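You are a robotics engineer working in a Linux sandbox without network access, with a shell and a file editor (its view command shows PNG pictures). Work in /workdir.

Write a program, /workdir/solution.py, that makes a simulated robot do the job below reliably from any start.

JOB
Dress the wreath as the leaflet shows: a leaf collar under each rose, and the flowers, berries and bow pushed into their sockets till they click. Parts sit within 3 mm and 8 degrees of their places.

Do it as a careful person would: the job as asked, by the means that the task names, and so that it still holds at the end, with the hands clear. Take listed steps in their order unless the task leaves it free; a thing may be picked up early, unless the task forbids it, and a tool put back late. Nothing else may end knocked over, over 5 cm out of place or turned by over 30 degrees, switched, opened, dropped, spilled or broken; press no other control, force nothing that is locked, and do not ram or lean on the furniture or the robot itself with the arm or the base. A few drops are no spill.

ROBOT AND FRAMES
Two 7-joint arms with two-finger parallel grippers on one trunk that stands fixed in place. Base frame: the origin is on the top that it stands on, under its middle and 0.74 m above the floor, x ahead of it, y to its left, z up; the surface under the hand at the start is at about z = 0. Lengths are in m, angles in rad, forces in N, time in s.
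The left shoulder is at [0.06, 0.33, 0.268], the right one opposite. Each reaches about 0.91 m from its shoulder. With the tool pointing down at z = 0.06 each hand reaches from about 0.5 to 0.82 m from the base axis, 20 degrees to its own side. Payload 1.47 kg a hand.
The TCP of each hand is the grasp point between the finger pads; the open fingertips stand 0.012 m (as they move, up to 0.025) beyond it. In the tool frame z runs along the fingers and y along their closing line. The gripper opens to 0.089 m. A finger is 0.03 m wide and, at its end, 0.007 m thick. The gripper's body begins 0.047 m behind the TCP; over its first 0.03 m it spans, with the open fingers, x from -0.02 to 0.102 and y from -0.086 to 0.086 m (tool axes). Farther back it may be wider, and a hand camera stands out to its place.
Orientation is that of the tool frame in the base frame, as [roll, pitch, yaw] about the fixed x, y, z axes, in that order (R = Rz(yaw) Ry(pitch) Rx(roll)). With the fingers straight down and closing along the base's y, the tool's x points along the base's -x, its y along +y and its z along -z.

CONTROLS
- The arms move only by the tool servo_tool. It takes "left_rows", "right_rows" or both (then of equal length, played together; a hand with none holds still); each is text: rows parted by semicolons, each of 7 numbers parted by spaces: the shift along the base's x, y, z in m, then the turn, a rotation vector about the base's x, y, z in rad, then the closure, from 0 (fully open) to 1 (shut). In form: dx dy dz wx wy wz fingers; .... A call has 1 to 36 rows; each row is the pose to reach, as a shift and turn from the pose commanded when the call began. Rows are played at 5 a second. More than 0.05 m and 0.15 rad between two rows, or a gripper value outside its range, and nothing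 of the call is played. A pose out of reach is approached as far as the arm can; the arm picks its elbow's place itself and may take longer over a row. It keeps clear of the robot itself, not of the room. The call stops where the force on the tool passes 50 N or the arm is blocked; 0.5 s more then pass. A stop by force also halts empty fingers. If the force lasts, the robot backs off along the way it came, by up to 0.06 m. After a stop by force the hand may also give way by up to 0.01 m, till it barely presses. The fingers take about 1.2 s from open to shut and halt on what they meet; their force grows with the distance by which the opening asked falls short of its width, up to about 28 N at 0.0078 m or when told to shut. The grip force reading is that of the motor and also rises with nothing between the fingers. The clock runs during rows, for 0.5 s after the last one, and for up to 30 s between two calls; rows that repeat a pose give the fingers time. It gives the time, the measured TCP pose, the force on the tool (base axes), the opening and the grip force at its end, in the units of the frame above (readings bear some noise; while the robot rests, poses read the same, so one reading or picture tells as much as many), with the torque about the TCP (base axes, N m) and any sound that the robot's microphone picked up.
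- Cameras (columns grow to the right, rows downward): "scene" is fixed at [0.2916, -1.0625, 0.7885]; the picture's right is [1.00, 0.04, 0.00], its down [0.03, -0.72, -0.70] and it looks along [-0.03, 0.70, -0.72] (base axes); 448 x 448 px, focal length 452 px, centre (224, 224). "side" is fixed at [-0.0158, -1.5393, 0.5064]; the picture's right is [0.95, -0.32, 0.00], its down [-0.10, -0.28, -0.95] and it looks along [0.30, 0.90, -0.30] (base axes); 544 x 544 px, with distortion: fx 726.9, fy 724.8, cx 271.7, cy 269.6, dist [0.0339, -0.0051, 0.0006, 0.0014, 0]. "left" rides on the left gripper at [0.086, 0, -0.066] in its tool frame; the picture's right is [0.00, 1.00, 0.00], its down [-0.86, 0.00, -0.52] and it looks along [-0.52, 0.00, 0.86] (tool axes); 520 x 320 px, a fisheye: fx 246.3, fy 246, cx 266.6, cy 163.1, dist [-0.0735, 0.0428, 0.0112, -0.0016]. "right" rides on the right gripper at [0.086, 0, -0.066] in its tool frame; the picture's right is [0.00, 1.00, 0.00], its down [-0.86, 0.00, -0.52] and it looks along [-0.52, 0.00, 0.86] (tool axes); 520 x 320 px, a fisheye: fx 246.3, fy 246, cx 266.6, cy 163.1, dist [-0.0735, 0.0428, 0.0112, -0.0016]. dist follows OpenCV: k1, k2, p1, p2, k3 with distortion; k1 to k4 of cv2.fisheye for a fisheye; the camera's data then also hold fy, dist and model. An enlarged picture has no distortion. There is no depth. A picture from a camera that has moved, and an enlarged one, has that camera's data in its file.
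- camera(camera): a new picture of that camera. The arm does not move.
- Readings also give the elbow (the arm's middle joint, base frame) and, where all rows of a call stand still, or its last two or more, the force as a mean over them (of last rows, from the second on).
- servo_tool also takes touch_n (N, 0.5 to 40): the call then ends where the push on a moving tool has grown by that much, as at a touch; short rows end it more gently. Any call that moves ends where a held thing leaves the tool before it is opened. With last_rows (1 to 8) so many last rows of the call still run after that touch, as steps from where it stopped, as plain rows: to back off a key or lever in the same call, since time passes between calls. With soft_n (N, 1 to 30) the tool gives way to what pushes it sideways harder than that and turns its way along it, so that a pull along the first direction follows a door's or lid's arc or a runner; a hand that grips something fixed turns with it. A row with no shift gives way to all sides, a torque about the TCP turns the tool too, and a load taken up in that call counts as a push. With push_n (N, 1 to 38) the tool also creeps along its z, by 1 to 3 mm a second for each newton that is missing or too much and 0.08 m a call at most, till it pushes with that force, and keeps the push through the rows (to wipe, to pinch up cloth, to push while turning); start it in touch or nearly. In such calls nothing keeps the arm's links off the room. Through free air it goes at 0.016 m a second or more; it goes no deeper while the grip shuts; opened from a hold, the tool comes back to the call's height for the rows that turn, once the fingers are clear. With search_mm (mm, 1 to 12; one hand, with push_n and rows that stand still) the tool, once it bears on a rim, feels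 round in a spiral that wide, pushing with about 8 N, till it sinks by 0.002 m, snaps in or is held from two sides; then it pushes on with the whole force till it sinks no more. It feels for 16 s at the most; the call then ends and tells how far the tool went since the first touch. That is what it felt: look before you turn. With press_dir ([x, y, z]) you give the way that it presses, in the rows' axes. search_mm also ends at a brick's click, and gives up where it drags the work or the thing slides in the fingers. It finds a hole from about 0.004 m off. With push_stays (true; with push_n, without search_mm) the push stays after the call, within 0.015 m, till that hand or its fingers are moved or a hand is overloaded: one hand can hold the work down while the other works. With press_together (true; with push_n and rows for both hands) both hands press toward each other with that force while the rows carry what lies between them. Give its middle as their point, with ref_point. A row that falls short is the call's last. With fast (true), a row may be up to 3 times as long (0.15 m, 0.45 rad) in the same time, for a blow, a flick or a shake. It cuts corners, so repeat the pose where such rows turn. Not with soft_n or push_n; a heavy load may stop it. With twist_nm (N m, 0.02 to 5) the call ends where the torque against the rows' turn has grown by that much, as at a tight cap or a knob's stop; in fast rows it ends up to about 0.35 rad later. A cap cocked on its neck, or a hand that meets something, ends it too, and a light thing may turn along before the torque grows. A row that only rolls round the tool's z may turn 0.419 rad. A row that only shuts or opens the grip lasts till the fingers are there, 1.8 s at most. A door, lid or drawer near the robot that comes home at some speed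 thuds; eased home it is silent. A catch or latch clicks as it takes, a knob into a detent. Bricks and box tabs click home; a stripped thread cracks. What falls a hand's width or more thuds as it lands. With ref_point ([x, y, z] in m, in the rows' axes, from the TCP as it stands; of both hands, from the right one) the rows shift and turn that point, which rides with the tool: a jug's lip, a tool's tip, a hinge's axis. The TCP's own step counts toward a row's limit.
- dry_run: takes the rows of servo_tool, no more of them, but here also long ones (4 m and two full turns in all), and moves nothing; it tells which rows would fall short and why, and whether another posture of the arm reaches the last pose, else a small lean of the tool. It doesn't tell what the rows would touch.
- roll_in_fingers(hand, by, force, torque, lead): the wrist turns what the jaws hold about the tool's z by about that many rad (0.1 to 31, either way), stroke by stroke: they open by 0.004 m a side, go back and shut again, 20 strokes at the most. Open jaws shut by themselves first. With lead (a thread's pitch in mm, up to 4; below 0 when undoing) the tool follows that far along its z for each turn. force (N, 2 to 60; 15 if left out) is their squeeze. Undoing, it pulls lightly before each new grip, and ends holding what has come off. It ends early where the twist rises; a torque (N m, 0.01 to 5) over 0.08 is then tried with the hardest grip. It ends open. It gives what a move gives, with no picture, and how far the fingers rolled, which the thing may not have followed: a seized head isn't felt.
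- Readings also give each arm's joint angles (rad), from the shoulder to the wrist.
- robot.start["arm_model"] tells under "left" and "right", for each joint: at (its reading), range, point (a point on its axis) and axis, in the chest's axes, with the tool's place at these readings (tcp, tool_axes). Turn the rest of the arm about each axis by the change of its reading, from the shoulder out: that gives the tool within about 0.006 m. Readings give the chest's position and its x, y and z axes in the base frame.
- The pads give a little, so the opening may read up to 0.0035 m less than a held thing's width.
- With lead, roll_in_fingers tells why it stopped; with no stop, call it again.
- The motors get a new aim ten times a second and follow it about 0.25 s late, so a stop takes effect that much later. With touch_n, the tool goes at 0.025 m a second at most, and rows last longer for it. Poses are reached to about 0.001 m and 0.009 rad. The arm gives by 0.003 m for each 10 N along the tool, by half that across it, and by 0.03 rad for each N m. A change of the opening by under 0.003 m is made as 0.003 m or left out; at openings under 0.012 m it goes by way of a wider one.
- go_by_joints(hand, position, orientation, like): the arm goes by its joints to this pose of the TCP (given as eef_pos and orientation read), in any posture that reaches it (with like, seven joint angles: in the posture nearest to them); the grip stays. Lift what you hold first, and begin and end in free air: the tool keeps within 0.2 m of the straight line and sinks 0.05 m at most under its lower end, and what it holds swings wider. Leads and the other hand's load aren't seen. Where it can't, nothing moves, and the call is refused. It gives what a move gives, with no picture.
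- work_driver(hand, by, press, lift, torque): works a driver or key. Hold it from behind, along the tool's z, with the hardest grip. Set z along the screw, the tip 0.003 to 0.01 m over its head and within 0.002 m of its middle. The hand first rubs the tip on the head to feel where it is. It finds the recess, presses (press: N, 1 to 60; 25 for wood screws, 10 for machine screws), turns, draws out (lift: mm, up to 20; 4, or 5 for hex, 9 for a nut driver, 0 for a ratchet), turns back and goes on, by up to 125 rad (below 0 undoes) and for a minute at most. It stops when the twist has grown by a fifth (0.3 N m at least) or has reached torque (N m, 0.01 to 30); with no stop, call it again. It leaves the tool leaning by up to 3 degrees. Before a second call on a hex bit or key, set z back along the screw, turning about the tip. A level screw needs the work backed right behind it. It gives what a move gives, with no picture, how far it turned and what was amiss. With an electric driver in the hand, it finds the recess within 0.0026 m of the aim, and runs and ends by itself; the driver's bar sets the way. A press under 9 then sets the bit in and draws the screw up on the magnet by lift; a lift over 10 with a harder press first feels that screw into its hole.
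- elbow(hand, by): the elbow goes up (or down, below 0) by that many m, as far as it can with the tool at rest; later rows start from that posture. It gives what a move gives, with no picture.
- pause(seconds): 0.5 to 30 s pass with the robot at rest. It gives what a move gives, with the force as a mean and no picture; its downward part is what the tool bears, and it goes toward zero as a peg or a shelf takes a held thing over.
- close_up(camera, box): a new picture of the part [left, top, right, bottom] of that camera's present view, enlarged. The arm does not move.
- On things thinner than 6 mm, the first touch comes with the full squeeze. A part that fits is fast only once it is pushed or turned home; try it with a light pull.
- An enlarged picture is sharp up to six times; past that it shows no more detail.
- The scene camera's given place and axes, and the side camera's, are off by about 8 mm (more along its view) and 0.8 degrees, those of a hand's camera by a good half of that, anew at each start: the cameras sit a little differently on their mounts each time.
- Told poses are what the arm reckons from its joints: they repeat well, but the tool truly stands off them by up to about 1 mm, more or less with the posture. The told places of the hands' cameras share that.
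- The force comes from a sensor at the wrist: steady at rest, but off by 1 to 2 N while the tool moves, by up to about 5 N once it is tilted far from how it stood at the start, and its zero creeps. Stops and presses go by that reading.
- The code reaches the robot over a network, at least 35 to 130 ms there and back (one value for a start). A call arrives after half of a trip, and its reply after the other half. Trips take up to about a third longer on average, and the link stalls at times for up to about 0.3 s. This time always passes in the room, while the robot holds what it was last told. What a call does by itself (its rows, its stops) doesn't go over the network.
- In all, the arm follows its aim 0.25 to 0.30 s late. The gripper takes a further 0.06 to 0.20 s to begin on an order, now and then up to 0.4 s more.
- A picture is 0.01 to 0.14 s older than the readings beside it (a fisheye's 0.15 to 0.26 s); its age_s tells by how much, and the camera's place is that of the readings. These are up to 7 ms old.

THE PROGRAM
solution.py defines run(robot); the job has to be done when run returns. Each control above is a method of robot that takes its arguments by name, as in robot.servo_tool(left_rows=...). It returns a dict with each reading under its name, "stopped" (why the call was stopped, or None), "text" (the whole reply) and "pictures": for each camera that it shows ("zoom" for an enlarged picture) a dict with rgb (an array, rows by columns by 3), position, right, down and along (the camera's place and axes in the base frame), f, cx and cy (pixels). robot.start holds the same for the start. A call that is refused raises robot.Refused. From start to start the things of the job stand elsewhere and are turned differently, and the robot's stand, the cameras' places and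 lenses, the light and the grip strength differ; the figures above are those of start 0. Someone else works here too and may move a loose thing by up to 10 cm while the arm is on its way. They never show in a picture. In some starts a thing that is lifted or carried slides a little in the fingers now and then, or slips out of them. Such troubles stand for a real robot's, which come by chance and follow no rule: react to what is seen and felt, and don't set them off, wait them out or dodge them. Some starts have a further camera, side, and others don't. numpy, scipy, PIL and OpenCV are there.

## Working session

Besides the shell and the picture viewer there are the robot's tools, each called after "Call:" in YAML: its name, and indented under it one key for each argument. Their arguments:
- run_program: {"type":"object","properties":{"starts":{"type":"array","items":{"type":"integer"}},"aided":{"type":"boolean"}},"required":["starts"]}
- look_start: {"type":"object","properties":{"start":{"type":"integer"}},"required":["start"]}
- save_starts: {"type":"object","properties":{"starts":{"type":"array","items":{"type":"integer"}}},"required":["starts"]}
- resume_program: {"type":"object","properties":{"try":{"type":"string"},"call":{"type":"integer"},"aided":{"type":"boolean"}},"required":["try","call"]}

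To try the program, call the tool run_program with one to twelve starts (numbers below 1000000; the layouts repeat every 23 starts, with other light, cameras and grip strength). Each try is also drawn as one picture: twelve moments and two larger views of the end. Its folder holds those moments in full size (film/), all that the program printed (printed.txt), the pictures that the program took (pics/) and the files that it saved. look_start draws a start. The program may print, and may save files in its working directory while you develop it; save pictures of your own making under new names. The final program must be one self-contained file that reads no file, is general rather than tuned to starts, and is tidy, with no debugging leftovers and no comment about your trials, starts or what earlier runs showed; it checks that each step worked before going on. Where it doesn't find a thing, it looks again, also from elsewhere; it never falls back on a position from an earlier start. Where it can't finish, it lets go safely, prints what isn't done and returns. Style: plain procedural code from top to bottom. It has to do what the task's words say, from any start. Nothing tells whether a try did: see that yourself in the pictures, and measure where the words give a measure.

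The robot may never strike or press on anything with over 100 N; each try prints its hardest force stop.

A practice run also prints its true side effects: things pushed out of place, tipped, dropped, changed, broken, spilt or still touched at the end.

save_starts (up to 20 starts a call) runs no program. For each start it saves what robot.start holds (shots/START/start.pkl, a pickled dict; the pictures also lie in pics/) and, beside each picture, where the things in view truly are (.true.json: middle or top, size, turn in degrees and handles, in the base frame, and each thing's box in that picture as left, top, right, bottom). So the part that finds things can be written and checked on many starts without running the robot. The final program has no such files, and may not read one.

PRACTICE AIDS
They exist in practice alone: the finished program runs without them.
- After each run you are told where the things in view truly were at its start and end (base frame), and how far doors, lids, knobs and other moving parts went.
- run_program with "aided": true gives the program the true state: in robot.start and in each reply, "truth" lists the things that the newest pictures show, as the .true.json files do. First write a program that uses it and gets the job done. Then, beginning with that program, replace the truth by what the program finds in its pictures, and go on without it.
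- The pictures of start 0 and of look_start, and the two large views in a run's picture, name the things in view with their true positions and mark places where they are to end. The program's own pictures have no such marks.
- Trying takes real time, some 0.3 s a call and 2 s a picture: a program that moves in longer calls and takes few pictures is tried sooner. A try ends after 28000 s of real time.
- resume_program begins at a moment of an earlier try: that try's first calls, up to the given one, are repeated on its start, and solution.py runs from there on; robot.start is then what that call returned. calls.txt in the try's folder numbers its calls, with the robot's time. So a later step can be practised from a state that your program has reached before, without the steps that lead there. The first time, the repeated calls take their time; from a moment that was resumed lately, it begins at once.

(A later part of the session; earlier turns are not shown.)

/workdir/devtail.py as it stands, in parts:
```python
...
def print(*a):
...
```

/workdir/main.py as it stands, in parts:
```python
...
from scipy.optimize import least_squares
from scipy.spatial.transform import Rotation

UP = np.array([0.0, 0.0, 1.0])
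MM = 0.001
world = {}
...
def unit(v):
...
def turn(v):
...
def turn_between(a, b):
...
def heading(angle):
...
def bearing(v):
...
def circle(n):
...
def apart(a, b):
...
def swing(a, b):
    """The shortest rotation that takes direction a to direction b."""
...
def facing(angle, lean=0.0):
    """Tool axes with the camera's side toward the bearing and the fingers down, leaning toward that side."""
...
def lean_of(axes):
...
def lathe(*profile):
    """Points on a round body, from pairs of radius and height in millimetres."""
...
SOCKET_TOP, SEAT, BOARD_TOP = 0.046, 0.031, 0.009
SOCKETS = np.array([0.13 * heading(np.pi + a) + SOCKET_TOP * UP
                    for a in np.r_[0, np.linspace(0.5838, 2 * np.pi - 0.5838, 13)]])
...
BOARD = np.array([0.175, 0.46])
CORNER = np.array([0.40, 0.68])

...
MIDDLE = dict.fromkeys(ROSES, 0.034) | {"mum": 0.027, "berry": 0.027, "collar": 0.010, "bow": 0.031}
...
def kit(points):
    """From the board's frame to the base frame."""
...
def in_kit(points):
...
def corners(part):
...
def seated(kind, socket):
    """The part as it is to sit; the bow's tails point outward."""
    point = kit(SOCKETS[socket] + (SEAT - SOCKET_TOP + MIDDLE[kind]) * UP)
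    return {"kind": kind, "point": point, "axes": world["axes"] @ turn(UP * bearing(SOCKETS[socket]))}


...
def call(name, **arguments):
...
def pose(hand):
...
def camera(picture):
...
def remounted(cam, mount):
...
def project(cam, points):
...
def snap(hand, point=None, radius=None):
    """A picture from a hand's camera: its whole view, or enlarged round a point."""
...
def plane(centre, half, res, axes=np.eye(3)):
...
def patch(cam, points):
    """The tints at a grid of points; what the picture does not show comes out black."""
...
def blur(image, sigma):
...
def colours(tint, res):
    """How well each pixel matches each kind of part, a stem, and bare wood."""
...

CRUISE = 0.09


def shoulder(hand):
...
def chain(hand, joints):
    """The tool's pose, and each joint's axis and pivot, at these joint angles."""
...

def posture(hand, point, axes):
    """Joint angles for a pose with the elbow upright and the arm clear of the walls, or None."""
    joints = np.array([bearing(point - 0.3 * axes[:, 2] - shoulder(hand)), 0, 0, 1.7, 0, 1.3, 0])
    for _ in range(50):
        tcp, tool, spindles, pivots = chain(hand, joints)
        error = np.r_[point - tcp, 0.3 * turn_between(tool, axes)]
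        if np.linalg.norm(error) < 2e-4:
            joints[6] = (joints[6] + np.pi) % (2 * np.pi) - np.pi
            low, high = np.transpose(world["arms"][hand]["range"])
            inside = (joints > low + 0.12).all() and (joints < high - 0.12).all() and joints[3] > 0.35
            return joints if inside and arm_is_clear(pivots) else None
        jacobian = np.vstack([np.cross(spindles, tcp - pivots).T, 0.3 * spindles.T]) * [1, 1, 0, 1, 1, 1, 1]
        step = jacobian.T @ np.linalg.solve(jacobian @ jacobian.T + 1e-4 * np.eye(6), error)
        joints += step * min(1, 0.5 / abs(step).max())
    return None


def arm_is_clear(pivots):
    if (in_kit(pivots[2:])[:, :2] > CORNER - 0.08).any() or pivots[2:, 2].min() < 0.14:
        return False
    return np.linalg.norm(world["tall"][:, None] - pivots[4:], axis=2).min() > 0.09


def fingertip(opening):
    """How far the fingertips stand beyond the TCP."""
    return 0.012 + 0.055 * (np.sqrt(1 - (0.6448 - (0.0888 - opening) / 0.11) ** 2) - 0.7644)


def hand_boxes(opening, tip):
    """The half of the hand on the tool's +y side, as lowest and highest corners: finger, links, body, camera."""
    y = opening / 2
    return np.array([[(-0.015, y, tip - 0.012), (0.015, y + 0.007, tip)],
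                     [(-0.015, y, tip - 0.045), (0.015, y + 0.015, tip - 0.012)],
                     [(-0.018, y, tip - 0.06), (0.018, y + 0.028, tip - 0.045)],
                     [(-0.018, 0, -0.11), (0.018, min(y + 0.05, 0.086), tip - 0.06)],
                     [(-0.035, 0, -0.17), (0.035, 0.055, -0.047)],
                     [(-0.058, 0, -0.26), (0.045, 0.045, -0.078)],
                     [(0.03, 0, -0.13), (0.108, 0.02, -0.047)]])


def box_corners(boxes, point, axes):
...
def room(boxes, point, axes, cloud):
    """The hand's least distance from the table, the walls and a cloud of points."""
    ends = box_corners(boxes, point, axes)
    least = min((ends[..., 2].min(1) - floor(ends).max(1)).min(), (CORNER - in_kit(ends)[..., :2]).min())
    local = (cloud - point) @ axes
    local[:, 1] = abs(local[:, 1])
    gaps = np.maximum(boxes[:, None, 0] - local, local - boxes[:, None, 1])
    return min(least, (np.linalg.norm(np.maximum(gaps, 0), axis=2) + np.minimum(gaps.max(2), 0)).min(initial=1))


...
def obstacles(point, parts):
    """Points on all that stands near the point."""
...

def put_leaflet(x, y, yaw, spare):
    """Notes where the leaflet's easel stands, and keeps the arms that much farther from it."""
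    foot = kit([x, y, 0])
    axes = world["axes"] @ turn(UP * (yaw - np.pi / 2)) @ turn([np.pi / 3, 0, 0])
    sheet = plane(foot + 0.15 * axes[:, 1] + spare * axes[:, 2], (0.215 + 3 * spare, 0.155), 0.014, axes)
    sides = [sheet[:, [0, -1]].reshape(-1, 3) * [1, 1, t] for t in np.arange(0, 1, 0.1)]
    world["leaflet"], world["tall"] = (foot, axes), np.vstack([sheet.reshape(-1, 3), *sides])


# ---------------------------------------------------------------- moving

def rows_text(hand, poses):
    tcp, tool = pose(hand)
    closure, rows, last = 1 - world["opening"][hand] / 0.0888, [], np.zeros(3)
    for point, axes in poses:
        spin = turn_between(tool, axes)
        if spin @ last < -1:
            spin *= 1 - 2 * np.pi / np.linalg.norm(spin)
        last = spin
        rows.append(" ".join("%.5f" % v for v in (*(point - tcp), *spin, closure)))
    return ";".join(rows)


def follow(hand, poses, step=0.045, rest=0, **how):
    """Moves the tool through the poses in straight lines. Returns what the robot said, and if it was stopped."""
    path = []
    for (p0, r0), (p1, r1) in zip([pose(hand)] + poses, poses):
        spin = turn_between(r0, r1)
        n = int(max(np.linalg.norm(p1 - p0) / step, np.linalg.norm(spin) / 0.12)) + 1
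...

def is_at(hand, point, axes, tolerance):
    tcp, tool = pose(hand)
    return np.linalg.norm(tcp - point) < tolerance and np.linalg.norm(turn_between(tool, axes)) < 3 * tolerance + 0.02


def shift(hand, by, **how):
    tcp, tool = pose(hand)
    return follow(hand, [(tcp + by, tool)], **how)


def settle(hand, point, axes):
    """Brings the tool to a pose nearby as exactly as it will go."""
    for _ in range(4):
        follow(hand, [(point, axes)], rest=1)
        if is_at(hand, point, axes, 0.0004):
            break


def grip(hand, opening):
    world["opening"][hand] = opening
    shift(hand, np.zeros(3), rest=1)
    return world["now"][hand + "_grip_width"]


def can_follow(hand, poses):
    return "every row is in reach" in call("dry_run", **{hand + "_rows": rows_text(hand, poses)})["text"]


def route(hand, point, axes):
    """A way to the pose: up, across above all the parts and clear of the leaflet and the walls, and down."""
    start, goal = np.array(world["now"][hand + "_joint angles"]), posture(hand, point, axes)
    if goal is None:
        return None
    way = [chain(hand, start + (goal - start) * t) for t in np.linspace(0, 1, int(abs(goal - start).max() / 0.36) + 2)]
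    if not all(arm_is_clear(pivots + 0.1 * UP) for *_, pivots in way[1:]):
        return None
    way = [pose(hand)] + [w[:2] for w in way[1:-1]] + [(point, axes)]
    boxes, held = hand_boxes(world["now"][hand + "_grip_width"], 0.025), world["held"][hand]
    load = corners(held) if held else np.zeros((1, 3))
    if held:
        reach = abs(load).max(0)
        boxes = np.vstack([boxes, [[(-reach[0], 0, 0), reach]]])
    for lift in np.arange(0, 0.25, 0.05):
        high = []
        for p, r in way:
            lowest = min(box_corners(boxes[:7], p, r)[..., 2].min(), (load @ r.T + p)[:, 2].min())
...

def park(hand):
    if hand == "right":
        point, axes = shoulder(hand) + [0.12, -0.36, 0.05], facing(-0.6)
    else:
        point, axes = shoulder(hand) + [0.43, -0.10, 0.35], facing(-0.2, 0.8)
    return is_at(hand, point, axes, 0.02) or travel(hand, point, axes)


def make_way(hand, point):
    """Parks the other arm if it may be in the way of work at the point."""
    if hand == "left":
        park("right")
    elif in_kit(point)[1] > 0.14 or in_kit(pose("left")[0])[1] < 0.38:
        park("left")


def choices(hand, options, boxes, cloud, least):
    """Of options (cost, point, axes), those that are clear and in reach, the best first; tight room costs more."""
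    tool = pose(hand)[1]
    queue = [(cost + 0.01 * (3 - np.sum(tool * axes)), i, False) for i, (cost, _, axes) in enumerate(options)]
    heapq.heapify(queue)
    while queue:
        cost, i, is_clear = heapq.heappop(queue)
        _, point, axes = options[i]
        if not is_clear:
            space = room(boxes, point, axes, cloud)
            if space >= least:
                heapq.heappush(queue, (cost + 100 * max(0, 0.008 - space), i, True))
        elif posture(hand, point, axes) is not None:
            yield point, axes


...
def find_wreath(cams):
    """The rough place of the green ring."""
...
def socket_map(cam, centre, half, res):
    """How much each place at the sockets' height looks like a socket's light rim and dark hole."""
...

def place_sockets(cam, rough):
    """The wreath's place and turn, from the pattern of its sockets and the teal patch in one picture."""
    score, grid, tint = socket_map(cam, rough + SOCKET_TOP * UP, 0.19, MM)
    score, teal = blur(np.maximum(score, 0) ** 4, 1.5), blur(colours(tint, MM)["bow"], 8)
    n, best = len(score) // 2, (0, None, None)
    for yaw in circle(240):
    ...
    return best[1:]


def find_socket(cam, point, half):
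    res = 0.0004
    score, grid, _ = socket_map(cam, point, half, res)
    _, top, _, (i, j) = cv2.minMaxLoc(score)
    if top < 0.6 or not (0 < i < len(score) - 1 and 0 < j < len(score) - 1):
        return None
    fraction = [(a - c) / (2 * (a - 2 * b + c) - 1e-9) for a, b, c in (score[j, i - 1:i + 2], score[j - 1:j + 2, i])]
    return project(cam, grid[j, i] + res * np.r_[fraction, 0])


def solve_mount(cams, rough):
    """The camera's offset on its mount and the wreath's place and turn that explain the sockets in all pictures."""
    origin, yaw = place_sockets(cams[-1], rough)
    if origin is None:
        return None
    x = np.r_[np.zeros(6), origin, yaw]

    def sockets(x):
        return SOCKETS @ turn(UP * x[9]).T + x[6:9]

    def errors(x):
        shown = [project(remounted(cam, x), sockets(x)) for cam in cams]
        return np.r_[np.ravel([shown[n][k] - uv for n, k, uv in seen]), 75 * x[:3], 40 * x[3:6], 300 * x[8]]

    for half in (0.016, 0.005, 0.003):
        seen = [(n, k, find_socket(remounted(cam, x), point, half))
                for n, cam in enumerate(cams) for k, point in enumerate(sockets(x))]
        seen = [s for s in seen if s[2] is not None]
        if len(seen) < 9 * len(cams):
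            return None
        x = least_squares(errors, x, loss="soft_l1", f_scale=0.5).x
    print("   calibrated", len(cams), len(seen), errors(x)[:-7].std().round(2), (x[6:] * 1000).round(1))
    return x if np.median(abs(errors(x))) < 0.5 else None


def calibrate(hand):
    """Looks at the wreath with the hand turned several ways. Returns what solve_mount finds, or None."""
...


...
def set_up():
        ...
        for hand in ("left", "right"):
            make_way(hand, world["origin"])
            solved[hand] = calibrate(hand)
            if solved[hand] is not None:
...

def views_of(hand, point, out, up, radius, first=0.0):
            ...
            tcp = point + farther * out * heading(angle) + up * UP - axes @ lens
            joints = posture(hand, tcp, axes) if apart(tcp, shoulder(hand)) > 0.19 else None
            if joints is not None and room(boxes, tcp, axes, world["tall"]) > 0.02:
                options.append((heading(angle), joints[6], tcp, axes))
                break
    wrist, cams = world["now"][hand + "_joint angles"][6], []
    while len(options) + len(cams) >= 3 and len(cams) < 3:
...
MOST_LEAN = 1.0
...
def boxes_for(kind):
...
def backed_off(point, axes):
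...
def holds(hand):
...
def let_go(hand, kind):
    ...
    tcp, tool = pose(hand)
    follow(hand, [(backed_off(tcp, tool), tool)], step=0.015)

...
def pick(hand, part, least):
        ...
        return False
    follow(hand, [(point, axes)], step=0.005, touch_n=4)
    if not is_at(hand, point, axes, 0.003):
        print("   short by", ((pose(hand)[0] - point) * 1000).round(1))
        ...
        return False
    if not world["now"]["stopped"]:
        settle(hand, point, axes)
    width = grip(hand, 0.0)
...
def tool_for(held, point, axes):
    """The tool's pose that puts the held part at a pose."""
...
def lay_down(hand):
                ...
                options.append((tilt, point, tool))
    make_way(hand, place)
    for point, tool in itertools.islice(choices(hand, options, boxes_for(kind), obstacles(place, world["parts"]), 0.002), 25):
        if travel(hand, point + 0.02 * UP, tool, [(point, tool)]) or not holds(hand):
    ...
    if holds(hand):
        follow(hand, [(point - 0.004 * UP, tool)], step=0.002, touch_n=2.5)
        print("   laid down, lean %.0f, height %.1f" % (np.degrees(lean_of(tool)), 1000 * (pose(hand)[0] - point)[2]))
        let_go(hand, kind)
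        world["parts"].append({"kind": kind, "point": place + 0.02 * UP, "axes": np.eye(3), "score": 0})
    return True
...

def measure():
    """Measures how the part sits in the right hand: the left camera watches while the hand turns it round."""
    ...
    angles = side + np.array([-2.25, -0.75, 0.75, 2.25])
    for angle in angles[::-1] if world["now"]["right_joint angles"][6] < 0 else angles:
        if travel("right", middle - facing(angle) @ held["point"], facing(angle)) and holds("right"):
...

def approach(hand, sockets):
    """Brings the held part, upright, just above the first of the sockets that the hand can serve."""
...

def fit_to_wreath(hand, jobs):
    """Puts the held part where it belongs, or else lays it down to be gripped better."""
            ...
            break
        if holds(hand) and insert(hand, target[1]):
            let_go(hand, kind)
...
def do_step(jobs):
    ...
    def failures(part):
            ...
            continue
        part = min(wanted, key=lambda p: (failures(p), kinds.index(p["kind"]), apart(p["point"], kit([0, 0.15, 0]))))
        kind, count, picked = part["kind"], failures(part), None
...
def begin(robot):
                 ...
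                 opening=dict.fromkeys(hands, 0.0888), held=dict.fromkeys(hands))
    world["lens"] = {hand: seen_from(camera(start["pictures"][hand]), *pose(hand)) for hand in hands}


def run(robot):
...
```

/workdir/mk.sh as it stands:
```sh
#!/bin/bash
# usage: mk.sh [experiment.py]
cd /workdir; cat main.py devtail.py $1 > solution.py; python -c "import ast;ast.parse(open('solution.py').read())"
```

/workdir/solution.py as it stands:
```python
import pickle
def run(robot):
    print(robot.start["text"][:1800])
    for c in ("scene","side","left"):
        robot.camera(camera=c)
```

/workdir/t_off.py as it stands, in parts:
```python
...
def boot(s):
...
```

```bash
cd /workdir && python - <<'E'
s=open('main.py').read()
s=s.replace('''    joints = np.array([bearing(point - 0.3 * axes[:, 2] - shoulder(hand)), 0, 0, 1.7, 0, 1.3, 0])
''','''    outward = bearing(point - 0.3 * axes[:, 2] - shoulder(hand))
    joints = np.array([outward * world["arms"][hand]["axis"][0][2], 0, 0, 1.7, 0, 1.3, 0])
''')
open('main.py','w').write(s)
E
cat > x_j.py <<'E'


def run(robot):
    begin(robot)
    world["origin"] = find_wreath([camera(p) for p in robot.start["pictures"].values()])
    put_leaflet(0.21, 0, 0, 0.025)
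    for hand, pos, a, lean in (("left", (0.53, 0.25, 0.52), -0.2, 0.3), ("right", (0.33, -0.55, 0.12), 2.0, 0), ("right", (0.33, -0.55, 0.12), -2.5, 0),("right", (0.3, 0.05, 0.12), 0.5, 0.4),
                               ("right", (0.2, -0.62, 0.12), 0.5, -0.5), ("right", (0.205, -0.62, 0.12), 0.5, -0.5), ("right", (0.144, 0.173, 0.15), -1.0, 0), ("right", (0.18, -0.69, 0.3), -0.6, 0)):
        R = facing(a, lean)
        q = posture(hand, np.array(pos), R)
        if q is None:
            print("no posture", pos); continue
        t = world["now"]["clock"]
        try:
            r = call("go_by_joints", hand=hand, position=list(pos), orientation=Rotation.from_matrix(R).as_euler("xyz").tolist(), like=q.tolist())
            print(q.round(2), np.round(r[hand + "_joint angles"] - q, 2), round(r["clock"] - t, 1), ((pose(hand)[0] - pos) * 1000).round(1), turn_between(pose(hand)[1], R).round(3))
        except robot.Refused as e:
            print(e)
    print(r["text"][-500:])
E
./mk.sh x_j.py
```

```text
(no output)
```

Call:
run_program:
  starts: [0]

```text
start 0: the program crashed; ended at 3 s after 1 calls; force stops 0; side effects: none; picture: runs/017_start0/film.png
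truly, at the start (base frame, m): leaf collar middle [0.22, 0.04, 0.016], turned -90.0 degrees; leaf collar middle [0.144, 0.173, 0.014], turned -56.0 degrees; leaf collar middle [0.389, 0.013, 0.016], turned 155.0 degrees; leaf collar middle [0.398, 0.168, 0.016], turned 100.0 degrees; leaf collar middle [0.507, 0.034, 0.016], turned -110.0 degrees; leaf collar middle [0.499, 0.148, 0.016], turned -7.0 degrees; yellow mum middle [0.19, -0.07, 0.031], turned -90.0 degrees; purple rose middle [0.553, -0.488, 0.023], turned 54.0 degrees; berry pick middle [0.407, -0.44, 0.031], turned -81.0 degrees; pink rose middle [0.403, -0.65, 0.032], turned 120.0 degrees; yellow mum middle [0.47, -0.07, 0.031], turned -90.0 degrees; cream rose middle [0.482, -0.717, 0.023], turned 105.0 degrees; berry pick middle [0.309, -0.575, 0.031], turned -82.0 degrees; cream rose middle [0.38, -0.57, 0.034], turned -90.0 degrees; yellow mum middle [0.206, -0.454, 0.029], turned -78.0 degrees; pink rose middle [0.396, -0.504, 0.032], turned -104.0 degrees
truly, at the end (base frame, m): leaf collar middle [0.22, 0.04, 0.016], turned -90.0 degrees; leaf collar middle [0.144, 0.173, 0.014], turned -56.0 degrees; leaf collar middle [0.389, 0.013, 0.016], turned 155.0 degrees; leaf collar middle [0.398, 0.168, 0.016], turned 100.0 degrees; leaf collar middle [0.507, 0.034, 0.016], turned -110.0 degrees; leaf collar middle [0.499, 0.148, 0.016], turned -7.0 degrees; yellow mum middle [0.19, -0.07, 0.031], turned -90.0 degrees; purple rose middle [0.553, -0.488, 0.023], turned 54.0 degrees; berry pick middle [0.407, -0.44, 0.031], turned -81.0 degrees; pink rose middle [0.403, -0.65, 0.032], turned 120.0 degrees; yellow mum middle [0.47, -0.07, 0.031], turned -90.0 degrees; cream rose middle [0.482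, -0.717, 0.023], turned 105.0 degrees; berry pick middle [0.309, -0.575, 0.031], turned -82.0 degrees; cream rose middle [0.38, -0.57, 0.034], turned -90.0 degrees; yellow mum middle [0.206, -0.454, 0.029], turned -78.0 degrees; pink rose middle [0.396, -0.504, 0.032], turned -104.0 degrees
Traceback (most recent call last):
  File "solution.py", line 1144, in run
    r = call("go_by_joints", hand=hand, position=list(pos), orientation=Rotation.from_matrix(R).as_euler("xyz").tolist(), like=q.tolist())
  File "solution.py", line 1106, in call
    short = {k: (v if len(str(v)) < 70 else "%d rows, last %s" % (v.count(";") + 1, v.split(";")[-1])) for k, v in arguments.items()}
                                                                                    ^^^^^^^
AttributeError: 'list' object has no attribute 'split'
```

```bash
cd /workdir && sed -i 's|short = {k: (v if len(str(v)) < 70 else|short = {k: (np.round(v, 3).tolist() if isinstance(v, list) else v if len(str(v)) < 70 else|' devtail.py && ./mk.sh x_j.py
```

```text
(no output)
```

Call:
run_program:
  starts: [0]

```text
start 0: the program ran to its end; ended at 31 s after 8 calls; force stops 0; side effects: none; picture: runs/018_start0/film.png
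truly, at the start (base frame, m): leaf collar middle [0.22, 0.04, 0.016], turned -90.0 degrees; leaf collar middle [0.144, 0.173, 0.014], turned -56.0 degrees; leaf collar middle [0.389, 0.013, 0.016], turned 155.0 degrees; leaf collar middle [0.398, 0.168, 0.016], turned 100.0 degrees; leaf collar middle [0.507, 0.034, 0.016], turned -110.0 degrees; leaf collar middle [0.499, 0.148, 0.016], turned -7.0 degrees; yellow mum middle [0.19, -0.07, 0.031], turned -90.0 degrees; purple rose middle [0.553, -0.488, 0.023], turned 54.0 degrees; berry pick middle [0.407, -0.44, 0.031], turned -81.0 degrees; pink rose middle [0.403, -0.65, 0.032], turned 120.0 degrees; yellow mum middle [0.47, -0.07, 0.031], turned -90.0 degrees; cream rose middle [0.482, -0.717, 0.023], turned 105.0 degrees; berry pick middle [0.309, -0.575, 0.031], turned -82.0 degrees; cream rose middle [0.38, -0.57, 0.034], turned -90.0 degrees; yellow mum middle [0.206, -0.454, 0.029], turned -78.0 degrees; pink rose middle [0.396, -0.504, 0.032], turned -104.0 degrees
truly, at the end (base frame, m): leaf collar middle [0.22, 0.04, 0.016], turned -90.0 degrees; leaf collar middle [0.144, 0.173, 0.014], turned -56.0 degrees; leaf collar middle [0.389, 0.013, 0.016], turned 155.0 degrees; leaf collar middle [0.398, 0.168, 0.016], turned 100.0 degrees; leaf collar middle [0.507, 0.034, 0.016], turned -110.0 degrees; leaf collar middle [0.499, 0.148, 0.016], turned -7.0 degrees; yellow mum middle [0.19, -0.07, 0.031], turned -90.0 degrees; purple rose middle [0.553, -0.488, 0.023], turned 54.0 degrees; berry pick middle [0.407, -0.44, 0.031], turned -81.0 degrees; pink rose middle [0.403, -0.65, 0.032], turned 120.0 degrees; yellow mum middle [0.47, -0.07, 0.031], turned -90.0 degrees; cream rose middle [0.482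, -0.717, 0.023], turned 105.0 degrees; berry pick middle [0.309, -0.575, 0.031], turned -82.0 degrees; cream rose middle [0.38, -0.57, 0.034], turned -90.0 degrees; yellow mum middle [0.206, -0.454, 0.029], turned -78.0 degrees; pink rose middle [0.396, -0.504, 0.032], turned -104.0 degrees
#1 [ 0.16 -0.1   0.    1.39  0.01  1.55 -0.04] [-0.01  0.    0.01 -0.    0.01  0.   -0.  ] 3.5 [-0.5  0.8  0.3] [ 0.003 -0.001 -0.002]
#2 [-0.68 -0.24  0.    2.63 -0.    0.75 -2.68] [ 0.08 -0.   -0.08  0.   -0.03 -0.    0.03] 5.6 [-0.5  0.2  0.1] [0.003 0.002 0.002]
#3 [-0.68 -0.24  0.    2.63 -0.    0.75  1.82] [-0.03  0.    0.03 -0.    0.01  0.   -0.01] 5.8 [-0.4 -0.3 -0.3] [-0.    -0.003 -0.003]
#4 [ 1.02 -0.05  0.    2.56 -0.62  0.34  1.08] [-0.11  0.    0.12 -0.    0.01  0.   -0.01] 2.7 [-0.3  0.4  0.2] [ 0.005  0.001 -0.001]
#5 [-0.84 -0.23  0.    2.65 -0.62  0.94 -0.92] [ 0.04 -0.   -0.04  0.   -0.01  0.    0.01] 3.2 [-0.6 -0.2  0.2] [ 0.002  0.002 -0.001]
#6 [-0.83 -0.22  0.    2.64 -0.61  0.95 -0.91] [ 0.03 -0.   -0.03  0.   -0.01  0.    0.01] 0.8 [-0.1  0.   0.1] [ 0.003  0.001 -0.001]
#7 [ 1.41  0.22  0.    2.   -0.    0.92  2.41] [-0.08  0.    0.08 -0.   -0.02  0.    0.01] 4.7 [-0.5  0.4  0.1] [ 0.002  0.001 -0.003]
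#8 [-1.25 -0.34  0.    2.17 -0.    1.31 -0.65] [-0.02 -0.    0.01  0.    0.01 -0.   -0.  ] 4.3 [-0.6 -0.7 -0.6] [0.001 0.002 0.002]
#8 .101, 0.007, 1.395, 0.014, 1.548, -0.037]
left_elbow: [0.0821, 0.326, 0.565]
right_eef_pos: [0.1794, -0.6907, 0.2994]
right_orientation: [3.142, -0.002, -0.602]
right_ft_force: [-0.2, 0.2, 0.3]
right_wrist_torque: [-0.02, -0.03, 0.0]
right_grip_width: 0.0888
right_grip_force: 0.0
right_joint angles: [-1.265, -0.337, 0.012, 2.175, 0.005, 1.304, -0.653]
right_elbow: [0.046, -0.285, 0.562]
chest position: [0.0002, 0.0002, 0.268]
chest axes: [[1.0, -0.0001, 0.0], [0.0001, 1.0, 0.0], [0.0, 0.0, 1.0]]
```

```bash
cd /workdir && cp main.py old_main1.py && python - <<'E'
s=open('main.py').read()
def between(a,b,new):
    global s
    i=s.index(a); j=s.index(b,i); s=s[:i]+new+s[j:]
def rep(a,b,n=1):
    global s
    assert s.count(a)>=1,a
    s=s.replace(a,b) if n==0 else s.replace(a,b,n)

between('def posture(hand, point, axes):','def fingertip(','''def posture(hand, point, axes):
    """Joint angles for a pose with the elbow upright, or None if it is out of reach."""
    outward = bearing(point - 0.3 * axes[:, 2] - shoulder(hand))
    joints = np.array([outward * world["arms"][hand]["axis"][0][2], 0, 0, 1.7, 0, 1.3, 0])
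    for _ in range(40):
        tcp, tool, spindles, pivots = chain(hand, joints)
        error = np.r_[point - tcp, 0.3 * turn_between(tool, axes)]
        if np.linalg.norm(error) < 2e-4:
            joints[6] = (joints[6] + np.pi) % (2 * np.pi) - np.pi
            low, high = np.transpose(world["arms"][hand]["range"])
            return joints if (joints > low + 0.1).all() and (joints < high - 0.1).all() and joints[3] > 0.6 else None
        jacobian = np.vstack([np.cross(spindles, tcp - pivots).T, 0.3 * spindles.T]) * [1, 1, 0, 1, 1, 1, 1]
        step = jacobian.T @ np.linalg.solve(jacobian @ jacobian.T + 1e-4 * np.eye(6), error)
        joints += step * min(1, 0.5 / abs(step).max())
    return None


def balls(hand, joints):
    """The middles of balls that cover the arm: 5 for its column and shoulder, 15 for its links, 6 for its hand."""
    tcp, tool, spindles, pivots = chain(hand, joints)
    forearm = spindles[4] * ((pivots[4] - pivots[3]) @ spindles[4])
    return np.array([pivots[1] - drop * UP for drop in (0.07, 0.14, 0.21)]
                    + [pivots[i] + side * spindles[i] for i in (1, 3, 5) for side in (0.045, -0.045)]
                    + [pivots[1] + t * (pivots[2] - pivots[1]) for t in (0.3, 0.55, 0.8)]
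                    + [pivots[4] - t * forearm for t in (0.2, 0.4, 0.6, 0.8, 1)]
                    + [tcp - back * tool[:, 2] for back in (0.33, 0.27, 0.21, 0.15, 0.09)]
                    + [tcp + tool @ p for p in ((0, 0.035, -0.03), (0, -0.035, -0.03), (0.06, 0, -0.08))]
                    + [tcp + 0.02 * tool[:, 2]])


def from_walls(points):
    corner, axes = world["corner"]
    return ((corner - points) @ axes)[..., :2].min()


def arm_is_clear(hand, joints, others):
    """Whether the arm keeps off the table, the walls, the leaflet and the balls of the other arm."""
    middles = balls(hand, joints)
    links = middles[5:20]
    return (from_walls(links) > BALL and links[:, 2].min() > BALL + 0.07
            and cdist(links, world["leaflet points"]).min() > BALL + 0.01
            and cdist(middles[5:], others).min() > 2 * BALL + 0.015)


def parking(hand):
    if hand == "right":
        return shoulder(hand) + [0.12, -0.36, 0.05], facing(-0.6)
    return shoulder(hand) + [0.48, -0.09, 0.27], facing(-0.2, 0.3)


def is_in_reach(hand, point, axes):
    """Whether the arm can take the pose, at least with the other arm parked."""
    joints = posture(hand, point, axes)
    return joints is not None and arm_is_clear(hand, joints, world["parked"][OTHER[hand]])


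''')
rep('''"""The middles of balls that cover the arm: 5 for its column and shoulder, 15 for its links, 6 for its hand."""''','''"""The middles of balls that cover the arm: 5 for its column and shoulder, 15 for its links, then its hand."""''')
rep('CRUISE = 0.09\n','''OTHER = {"left": "right", "right": "left"}
BALL = 0.057
CRUISE = 0.085
''')
rep('from scipy.spatial.transform','from scipy.spatial.distance import cdist\nfrom scipy.spatial.transform')
rep('(CORNER - in_kit(ends)[..., :2]).min())','from_walls(ends))')
between('def put_leaflet(','# ---------------------------------------------------------------- moving','''def put_leaflet(x, y, yaw, spare):
    """Notes where the leaflet's easel and the walls stand, and keeps the arms that much farther from the easel."""
    foot = kit([x, y, 0])
    axes = world["axes"] @ turn(UP * (yaw - np.pi / 2)) @ turn([np.pi / 3, 0, 0])
    sheet = plane(foot + 0.15 * axes[:, 1] + spare * axes[:, 2], (0.215 + 3 * spare, 0.155), 0.014, axes)
    sides = [sheet[:, [0, -1]].reshape(-1, 3) * [1, 1, t] for t in np.arange(0, 1, 0.1)]
    column = lathe((68, 8), *((62, height) for height in range(20, 270, 15)))
    world["leaflet"], world["leaflet points"] = (foot, axes), np.vstack([sheet.reshape(-1, 3), *sides])
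    world["tall"] = np.vstack([world["leaflet points"]] + [column + shoulder(hand) * [1, 1, 0] for hand in OTHER])
    world["corner"] = kit(CORNER), world["axes"]


''')
rep('CORNER = np.array([0.40, 0.68])','CORNER = np.array([0.40, 0.68, 0])')
between('def rows_text(','def is_at(','''def rows_text(hand, poses):
    tcp, tool = pose(hand)
    closure = 1 - world["opening"][hand] / 0.0888
    rows = [(*(point - tcp), *turn_between(tool, axes), closure) for point, axes in poses]
    return ";".join(" ".join("%.5f" % v for v in row) for row in rows)


def follow(hand, point, axes, step=0.025, rest=0, **how):
    """Moves the tool a short way in a straight line. Returns the robot's reply."""
    tcp, tool = pose(hand)
    spin = turn_between(tool, axes)
    n = min(int(max(np.linalg.norm(point - tcp) / step, np.linalg.norm(spin) / 0.1)) + 1, 36 - rest)
    path = [(tcp + (point - tcp) * t, turn(spin * t) @ tool) for t in np.arange(1, n + 1) / n]
    return call("servo_tool", **{hand + "_rows": rows_text(hand, path + path[-1:] * rest)}, **how)


''')
between('def shift(hand','def choices(','''def shift(hand, by, **how):
    tcp, tool = pose(hand)
    return follow(hand, tcp + by, tool, **how)


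def settle(hand, point, axes):
    """Brings the tool to a pose nearby as exactly as it will go."""
    for _ in range(4):
        if is_at(hand, point, axes, 0.0003):
            break
        follow(hand, point, axes, rest=1)


def grip(hand, opening):
    world["opening"][hand] = opening
    shift(hand, np.zeros(3), rest=1)
    return world["now"][hand + "_grip_width"]


def joints_of(hand):
    return np.array(world["now"][hand + "_joint angles"])


def outline(hand):
    """Boxes round the hand and what it holds."""
    boxes, held = hand_boxes(world["now"][hand + "_grip_width"], 0.025), world["held"][hand]
    if held is None:
        return boxes
    low, high = corners(held).min(0), corners(held).max(0)
    return np.vstack([boxes, [[(low[0], 0, low[2]), (high[0], max(high[1], -low[1]), high[2])]]])


def raised(hand, point, axes, lift=0.0):
    """The pose straight above in which the hand passes over all the parts, and that much higher."""
    lowest = box_corners(outline(hand), point, axes)[..., 2].min()
    return point + UP * (max(0, CRUISE + 0.005 - lowest) + lift), axes


def route(hand, point, axes, others):
    """Postures that lead from above the tool to above the pose, clear of everything. None if there are none."""
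    boxes, ends = outline(hand), (pose(hand), (point, axes))

    def is_clear(joints):
        tcp, tool, _, _ = chain(hand, joints)
        return (box_corners(boxes, tcp, tool)[..., 2].min() > CRUISE - 0.01 and arm_is_clear(hand, joints, others)
                and room(boxes, tcp, tool, world["tall"]) > 0.008)

    def over(end, lift):
        p, r = raised(hand, *end, lift)
        return posture(hand, p + 0.5 * lift * unit((shoulder(hand) - p) * [1, 1, 0]) * (apart(p, shoulder(hand)) > 0.45), r)

    start, goal = joints_of(hand), over(ends[1], 0)
    if goal is None or not is_clear(goal):
        return None
    hub = posture(hand, shoulder(hand) * [1, 0.6, 0] + [0.36, 0, 0.25], facing(0))
    for lift in (0.05, 0.11, 0.2):
        first, last = over(ends[0], lift), over(ends[1], lift)
        for stops in ([], [last], [first], [first, last], [hub], [first, hub, last]):
            way = [start] + stops + [goal]
            if all(stop is not None for stop in stops) and all(
                    is_clear(joints) for a, b in zip(way, way[1:])
                    for joints in np.linspace(a, b, int(np.max(abs(b - a) / STRIDES) * 8) + 2)[1:]):
                return way
    return None


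def travel(hand, point, axes, then=()):
    """Takes the tool to the pose, if that and the poses to follow are in reach. The other arm makes way."""
    other, load = OTHER[hand], world["held"][hand]
    if not is_at(hand, *raised(hand, *pose(hand)), 0.006):
        follow(hand, *raised(hand, *pose(hand)))
    way = route(hand, point, axes, balls(other, joints_of(other)))
    if way is None and route(hand, point, axes, world["parked"][other]) and not is_at(other, *parking(other), 0.02):
        if go(other, route(other, *parking(other), balls(hand, joints_of(hand))), *parking(other)):
            way = route(hand, point, axes, balls(other, joints_of(other)))
    if not go(hand, way, *raised(hand, point, axes)) or (load and not holds(hand)):
        return False
    poses = [(point, axes)] * (not is_at(hand, point, axes, 0.002)) + list(then)
    if poses and "every row is in reach" not in call("dry_run", **{hand + "_rows": rows_text(hand, poses)})["text"]:
        return False
    if not is_at(hand, point, axes, 0.002):
        follow(hand, point, axes, step=0.015, rest=1)
    return is_at(hand, point, axes, 0.004)


def go(hand, way, point, axes):
    """Goes by the joints through the postures, in short strides, and ends at the pose."""
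    if way is None:
        return False
    stops = [joints for a, b in zip(way, way[1:]) for joints in np.linspace(a, b, int(np.max(abs(b - a) / STRIDES)) + 2)[1:]]
    for joints in stops:
        tcp, tool = (point, axes) if joints is stops[-1] else chain(hand, joints)[:2]
        try:
            reply = call("go_by_joints", hand=hand, position=(tcp + world["offset"][hand]).tolist(),
                         orientation=Rotation.from_matrix(tool).as_euler("xyz").tolist(), like=joints.tolist())
        except world["robot"].Refused as e:
            print("   refused", hand, tcp.round(3), joints.round(2), e)
            return False
        if reply["stopped"]:
            return False
    return True


''')
rep('CRUISE = 0.085\n','CRUISE = 0.085\nSTRIDES = np.array([0.9, 0.9, 0.9, 1.2, 1.2, 1.2, 3.2])\n')
rep('elif posture(hand, point, axes) is not None:','elif is_in_reach(hand, point, axes):')
rep('''    return np.linalg.norm(tcp - point) < tolerance and np.linalg.norm(turn_between(tool, axes)) < 3 * tolerance + 0.02''',
    '''    return np.linalg.norm(tcp - point) < tolerance and np.linalg.norm(turn_between(tool, axes)) < 3 * tolerance + 0.008''')

# --- set-up
between('def place_sockets(','def find_socket(','''def place_sockets(cams, rough):
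    """The wreath's place and turn, from the pattern of its sockets and the teal patch."""
    scores, grids, tint = zip(*(socket_map(cam, rough + SOCKET_TOP * UP, 0.19, MM) for cam in cams))
    score = blur(sum(np.maximum(score, 0) ** 4 for score in scores), 1.5)
    teal = blur(np.max([colours(t, MM)["bow"] for t in tint], 0), 8)
    n, best = len(score) // 2, (-1, None, None)
    for yaw in circle(240):
        spots = np.rint(SOCKETS @ turn(UP * yaw).T / MM).astype(int) + n
        windows = [np.s_[j - 50:j + 51, i - 50:i + 51] for i, j, _ in spots]
        _, top, _, (i, j) = cv2.minMaxLoc(sum(score[w] for w in windows) * (1 + teal[windows[0]]))
        if top > best[0]:
            best = top, grids[0][n - 50 + j, n - 50 + i] * [1, 1, 0], yaw
    return np.r_[best[1], best[2]]


''')
between('def find_socket(','def calibrate(','''def find_socket(cam, point, half):
    """Where the picture shows a socket near the point, at the point's height. None if it shows none."""
    res = 0.0004
    score, grid, _ = socket_map(cam, point, half, res)
    _, top, _, (i, j) = cv2.minMaxLoc(score)
    if top < 0.6 or not (0 < i < len(score) - 1 and 0 < j < len(score) - 1):
        return None
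    fraction = [(a - c) / (2 * (a - 2 * b + c) - 1e-9) for a, b, c in (score[j, i - 1:i + 2], score[j - 1:j + 2, i])]
    return grid[j, i] + res * np.r_[fraction, 0]


def solve_mount(cams, rough):
    """The camera's offset on its mount and the wreath's place and turn that explain the sockets in all pictures."""
    def sockets(x):
        return SOCKETS @ turn(UP * x[9]).T + x[6:9]

    def errors(x):
        shown = [project(remounted(cam, x), sockets(x)) for cam in cams]
        return np.r_[np.ravel([shown[n][k] - uv for n, k, uv in seen]), 75 * x[:3], 40 * x[3:6], 300 * x[8]]

    x = np.r_[np.zeros(6), place_sockets(cams[-1:], rough)]
    for half in (0.016, 0.005, 0.006, 0.003):
        mounted = [remounted(cam, x) for cam in cams]
        if half == 0.006:
            x[6:] = place_sockets(mounted, x[6:9])
        seen = [(n, k, find_socket(cam, point, half)) for n, cam in enumerate(mounted) for k, point in enumerate(sockets(x))]
        seen = [(n, k, project(mounted[n], point)) for n, k, point in seen if point is not None]
        if len(seen) < 8 * len(cams):
            return None
        x = least_squares(errors, x, loss="soft_l1", f_scale=0.5).x
    print("   calibrated", len(cams), len(seen), errors(x)[:-7].std().round(2), (x[6:] * 1000).round(1))
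    return x if np.median(abs(errors(x))) < 0.5 else None


''')
rep('''            make_way(hand, world["origin"])
''','')
rep('''    make_way(hand, point)
    grip(hand, 0.0888)
''','''    if world["opening"][hand] != 0.0888:
        grip(hand, 0.0888)
''')
rep('''            joints = posture(hand, tcp, axes) if apart(tcp, shoulder(hand)) > 0.19 else None
            if joints is not None and room(boxes, tcp, axes, world["tall"]) > 0.02:
                options.append((heading(angle), joints[6], tcp, axes))
''','''            if room(boxes, tcp, axes, world["tall"]) > 0.02 and is_in_reach(hand, tcp, axes):
                options.append((heading(angle), posture(hand, tcp, axes)[6], tcp, axes))
''')
rep('wrist, cams = world["now"][hand + "_joint angles"][6], []','wrist, cams = joints_of(hand)[6], []')
rep('''    make_way(hand, place)
''','')
rep('follow(hand, [(backed_off(tcp, tool), tool)], step=0.015)','follow(hand, backed_off(tcp, tool), tool, step=0.015)')
rep('''    follow(hand, [(point, axes)], step=0.005, touch_n=4)
''','''    touched = follow(hand, point, axes, step=0.005, touch_n=4)["stopped"]
''')
rep('if not world["now"]["stopped"]:\n        settle','if not touched:\n        settle')
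rep('follow(hand, [(point - 0.004 * UP, tool)], step=0.002, touch_n=2.5)','follow(hand, point - 0.004 * UP, tool, step=0.002, touch_n=2.5)')
rep('if world["now"]["right_joint angles"][6] < 0','if joints_of("right")[6] < 0')

between('def approach(hand, sockets):','def fit_to_wreath(','''def sight(hand, socket, tool):
    """Where the hand's own camera sees the socket, from straight above. None if it is not where it was."""
    top, upright = kit(SOCKETS[socket]), swing(tool[:, 2], -UP) @ tool
    for axes in (upright, turn(UP * 1.0) @ upright, turn(UP * -1.0) @ upright):
        if travel(hand, top + 0.115 * UP - 0.07 * axes[:, 0], axes):
            found = find_socket(snap(hand, top, 0.035), top, 0.012)
            print("   sight", None if found is None else ((found - top) * 1000).round(1))
            if found is not None:
                return found
        if not holds(hand):
            break
    return None


def approach(hand, sockets):
    """Brings the held part, upright, just above the first of the sockets that the hand can serve.

    Returns that socket and the tool's pose at which the part is home, or None.
    """
    held = world["held"][hand]
    kind = held["kind"]
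    for socket in sockets:
        seat, options, top = seated(kind, socket), [], None
        for spin in circle(1 if kind == "bow" else 36):
            point, tool = tool_for(held, seat["point"], seat["axes"] @ turn(UP * spin))
            if lean_of(tool) <= MOST_LEAN:
                options.append((0, point, tool))
        cloud = obstacles(seat["point"], world["parts"])
        for point, tool in itertools.islice(choices(hand, options, boxes_for(kind), cloud, 0.002), 12):
            top = sight(hand, socket, tool) if top is None else top
            if top is None:
                break
            point = point + top - kit(SOCKETS[socket])
            if travel(hand, point + HOVER * UP, tool, [(point, tool), (backed_off(point, tool), tool)]):
                print("   socket", socket, "lean %.0f room %.1f" % (np.degrees(lean_of(tool)), 1000 * room(boxes_for(kind), point, tool, cloud)))
                return socket, point, tool
            if not holds(hand):
                break
        if not holds(hand):
            break
    return None


def insert(hand, home, tool):
    """Lowers the held part from above its socket to the pose home. True if it went on, or clicked in."""
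    kind, said = world["held"][hand]["kind"], ""

    def height():
        return (pose(hand)[0] - home)[2]

    for x, y in ((0, 0), (1, 0), (-1, 0), (0, 1), (0, -1), (2, 0), (-2, 0)):
        aside = 0.0012 * (tool @ [x, y, 0]) * [1, 1, 0]
        settle(hand, home + aside + HOVER * UP, tool)
        if not holds(hand):
            return False
        said = shift(hand, -(height() + 0.0005) * UP, step=0.0015, touch_n=4)["text"]
        print("   probe", x, y, "height %.1f" % (1000 * height()), world["now"][hand + "_ft_force"], world["now"][hand + "_wrist_torque"])
        if height() < 0.006:
            break
        shift(hand, (HOVER - height()) * UP)
    else:
        return False
    if kind == "collar":
        return holds(hand)
    for push in (10, 16, 24):
        if "snap" not in said:
            said = shift(hand, -0.007 * UP, step=0.001, touch_n=push)["text"]
            print("   push", push, "height %.1f" % (1000 * height()), world["now"][hand + "_ft_force"], "snap" in said)
    if "snap" not in said:
        shift(hand, 0.025 * UP, step=0.005)
    return "snap" in said


''')
rep('if holds(hand) and insert(hand, target[1]):','if insert(hand, *target[1:]):')
rep('def measure():','HOVER = SOCKET_TOP - SEAT + 0.006\n\n\ndef measure():')
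rep('''    point = kit(SOCKETS[socket] + (SEAT - SOCKET_TOP + MIDDLE[kind]) * UP)''','''    point = kit(SOCKETS[socket] + (SEAT - SOCKET_TOP + MIDDLE[kind] - 0.001 * (kind == "collar")) * UP)''')
rep('''key=lambda p: (failures(p), kinds.index(p["kind"]), apart(p["point"], kit([0, 0.15, 0]))))''','''key=lambda p: (p["score"] < 0.55, failures(p), kinds.index(p["kind"]), apart(p["point"], kit([0, 0.15, 0]))))''')
rep('''"axes": np.eye(3), "score": 0})''','''"axes": np.eye(3), "score": 1})''')
rep('''*pose(hand)) for hand in hands}
''','''*pose(hand)) for hand in hands}
    world["parked"] = {hand: balls(hand, posture(hand, *parking(hand))) for hand in hands}
''')
rep('''        park(hand)
''','''        travel(hand, *parking(hand))
''')
open('main.py','w').write(s)
E
grep -n "make_way\|park(" main.py; cat > t_route.py <<'E'
from t_off import *
D=boot(0)
for h in('left','right'):
    q=M.posture(h,*M.parking(h)); print(q, M.arm_is_clear(h,q,M.world['parked'][M.OTHER[h]]), M.from_walls(M.balls(h,q)[5:20]))
    t=time.time(); print(M.route(h,*M.parking(h),M.balls(M.OTHER[h],M.joints_of(M.OTHER[h]))),time.time()-t)
# reach maps for a vertical tool at z=.04 (number of rolls of 12)
for h in('left','right'):
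    print(h)
    for x in np.arange(.6,.09,-.05):
        print('%.2f'%x,' '.join('%2d'%sum(M.room(M.boxes_for('mum'),np.array([x,y,.045]),M.facing(a),M.world['tall'])>.004 and M.is_in_reach(h,np.array([x,y,.045]),M.facing(a)) for a in M.circle(12)) for y in np.arange(.3,-.76,-.05)))
print('    ',' '.join('%2d'%abs(round(y*100)) for y in np.arange(.3,-.76,-.05)))
import pickle
for s in range(0,23,4):
    D=boot(s); t0=time.time(); x=M.solve_mount([M.camera(p) for h,p in D['cal'] if h=='right'],M.world['origin']+[.03,-.03,0]); print(time.time()-t0)
E
python t_route.py
```

```text
[ 0.1826 -0.0182  0.      1.2421  0.0051  1.6178 -0.0163] True 0.07388841331556961
[array([ 0.766,  0.084,  0.098,  1.787, -0.01 ,  1.269, -2.274]), array([ 0.1826, -0.0182,  0.    ,  1.2421,  0.0051,  1.6178, -0.0163])] 0.02993035316467285
[-1.2492 -0.3381  0.      2.123  -0.      1.3568 -0.6492] True 0.5302039488982256
[array([-1.395, -0.265, -0.14 ,  2.143, -0.038,  1.26 ,  1.625]), array([-1.2492, -0.3381,  0.    ,  2.123 , -0.    ,  1.3568, -0.6492])] 0.026517152786254883
left
0.60 11 11 12 12 11  2  0  0  0  0  0  0  0  0  0  0  0  0  0  0  0  0
0.55 11 11 12 11 11  7  0  0  0  0  0  0  0  0  0  0  0  0  0  0  0  0
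0.50 11 11 12 11 11 11  9  9  9  9  8  0  0  0  0  0  0  0  0  0  0  0
0.45 11 12 12 11 11 11 11 12 12 11 11 11  0  0  0  0  0  0  0  0  0  0
0.40 11 12 11 11 11 11 12 12 11 11 11 11 11  0  0  0  0  0  0  0  0  0
0.35 11 12 11 11 11 12 12 11 11 11 11 11 11  0  0  0  0  0  0  0  0  0
0.30 11  0 11 11 12 11 11 11 11 11 11 11 11  7  0  0  0  0  0  0  0  0
0.25  0  0  0  0 11 11 11 11 11 11 11 12  0  0  0  0  0  0  0  0  0  0
0.20  0  0  0  0  0 11 11 11 12 12 12  0  0  0  0  0  0  0  0  0  0  0
0.15  0  0  0  0  0 12 12 12 12 11  0  0  0  0  0  0  0  0  0  0  0  0
0.10  0  0  0  0  0 11 11 11 11  9  0  0  0  0  0  0  0  0  0  0  0  0
right
0.60  0  0  0  0 11  2  0  0  0  0  0  0  0  0  0  0  0  9 11 11 11 11
0.55  0  0  0 12 12  8  0  0  0  0  0  0  0  0  0  0  0 10 11 11 11 11
0.50  0  0 11 12 12 12  9  8  8  8  9  8  8  8  8 10 10 11 11 11 11 12
0.45  0 11 11 11 12 12 11 11 11 11 12 12 11 11 11 12 11 11 11 11 12 12
0.40 11 11 11 11 11 12 12 11 11 11 11 12 11 11 12 11 11 11 11 12 12 11
0.35 11 11 11 11 11 11 12 12 11 11 11 12 11 11 12 11 11 11 12 12 11 11
0.30 11 11 11 11 11 11 11 11 12 11 11 12 11 11 12 11 11 12 12 11 11 11
0.25 12 12 11 11 11 11 11 11 11 12  0  0  0  0  0  0 12 12 11 11 11 11
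0.20  0  7 12 12 12 11 11 11 11  0  0  0  0  0  0  0  0 11 11 11 11 12
0.15  0  0  4 11 12 12 12 12 11  0  0  0  0  0  0  0  0 11 12 12 12 12
0.10  0  0  0  9 11 11 11 11  0  0  0  0  0  0  0  0  0  0 11 11 11 11
     30 25 20 15 10  5  0  5 10 15 20 25 30 35 40 45 50 55 60 65 70 75
   calibrated 4 52 0.15 [ 329.1 -240.2    0.1   -1.6]
0.6854302883148193
   calibrated 4 50 0.16 [ 329.9 -240.2    0.2    2.7]
0.6720395088195801
   calibrated 4 52 0.13 [ 329.9 -240.4    0.9   -1.9]
0.5125651359558105
   calibrated 4 50 0.15 [ 330.  -240.     0.3    2.3]
0.7393696308135986
   calibrated 4 50 0.22 [ 329.8 -239.3    0.7   -1.3]
0.5092761516571045
   calibrated 4 51 0.23 [ 329.9 -240.5    0.1   -1.3]
0.495255708694458
```

```bash
cd /workdir && python - <<'E'
s=open('main.py').read()
def rep(a,b):
    global s
    assert s.count(a)==1,a
    s=s.replace(a,b)
rep('''5 for its column and shoulder, 15 for its links''','2 for its shoulder, 15 for its links')
rep('''    return np.array([pivots[1] - drop * UP for drop in (0.07, 0.14, 0.21)]
                    + [pivots[i]''','''    return np.array([pivots[i]''')
rep('links = middles[5:20]','links = middles[2:17]')
rep('cdist(middles[5:], others)','cdist(middles[2:], others)')
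open('main.py','w').write(s)
E
./mk.sh
```

```text
(no output)
```

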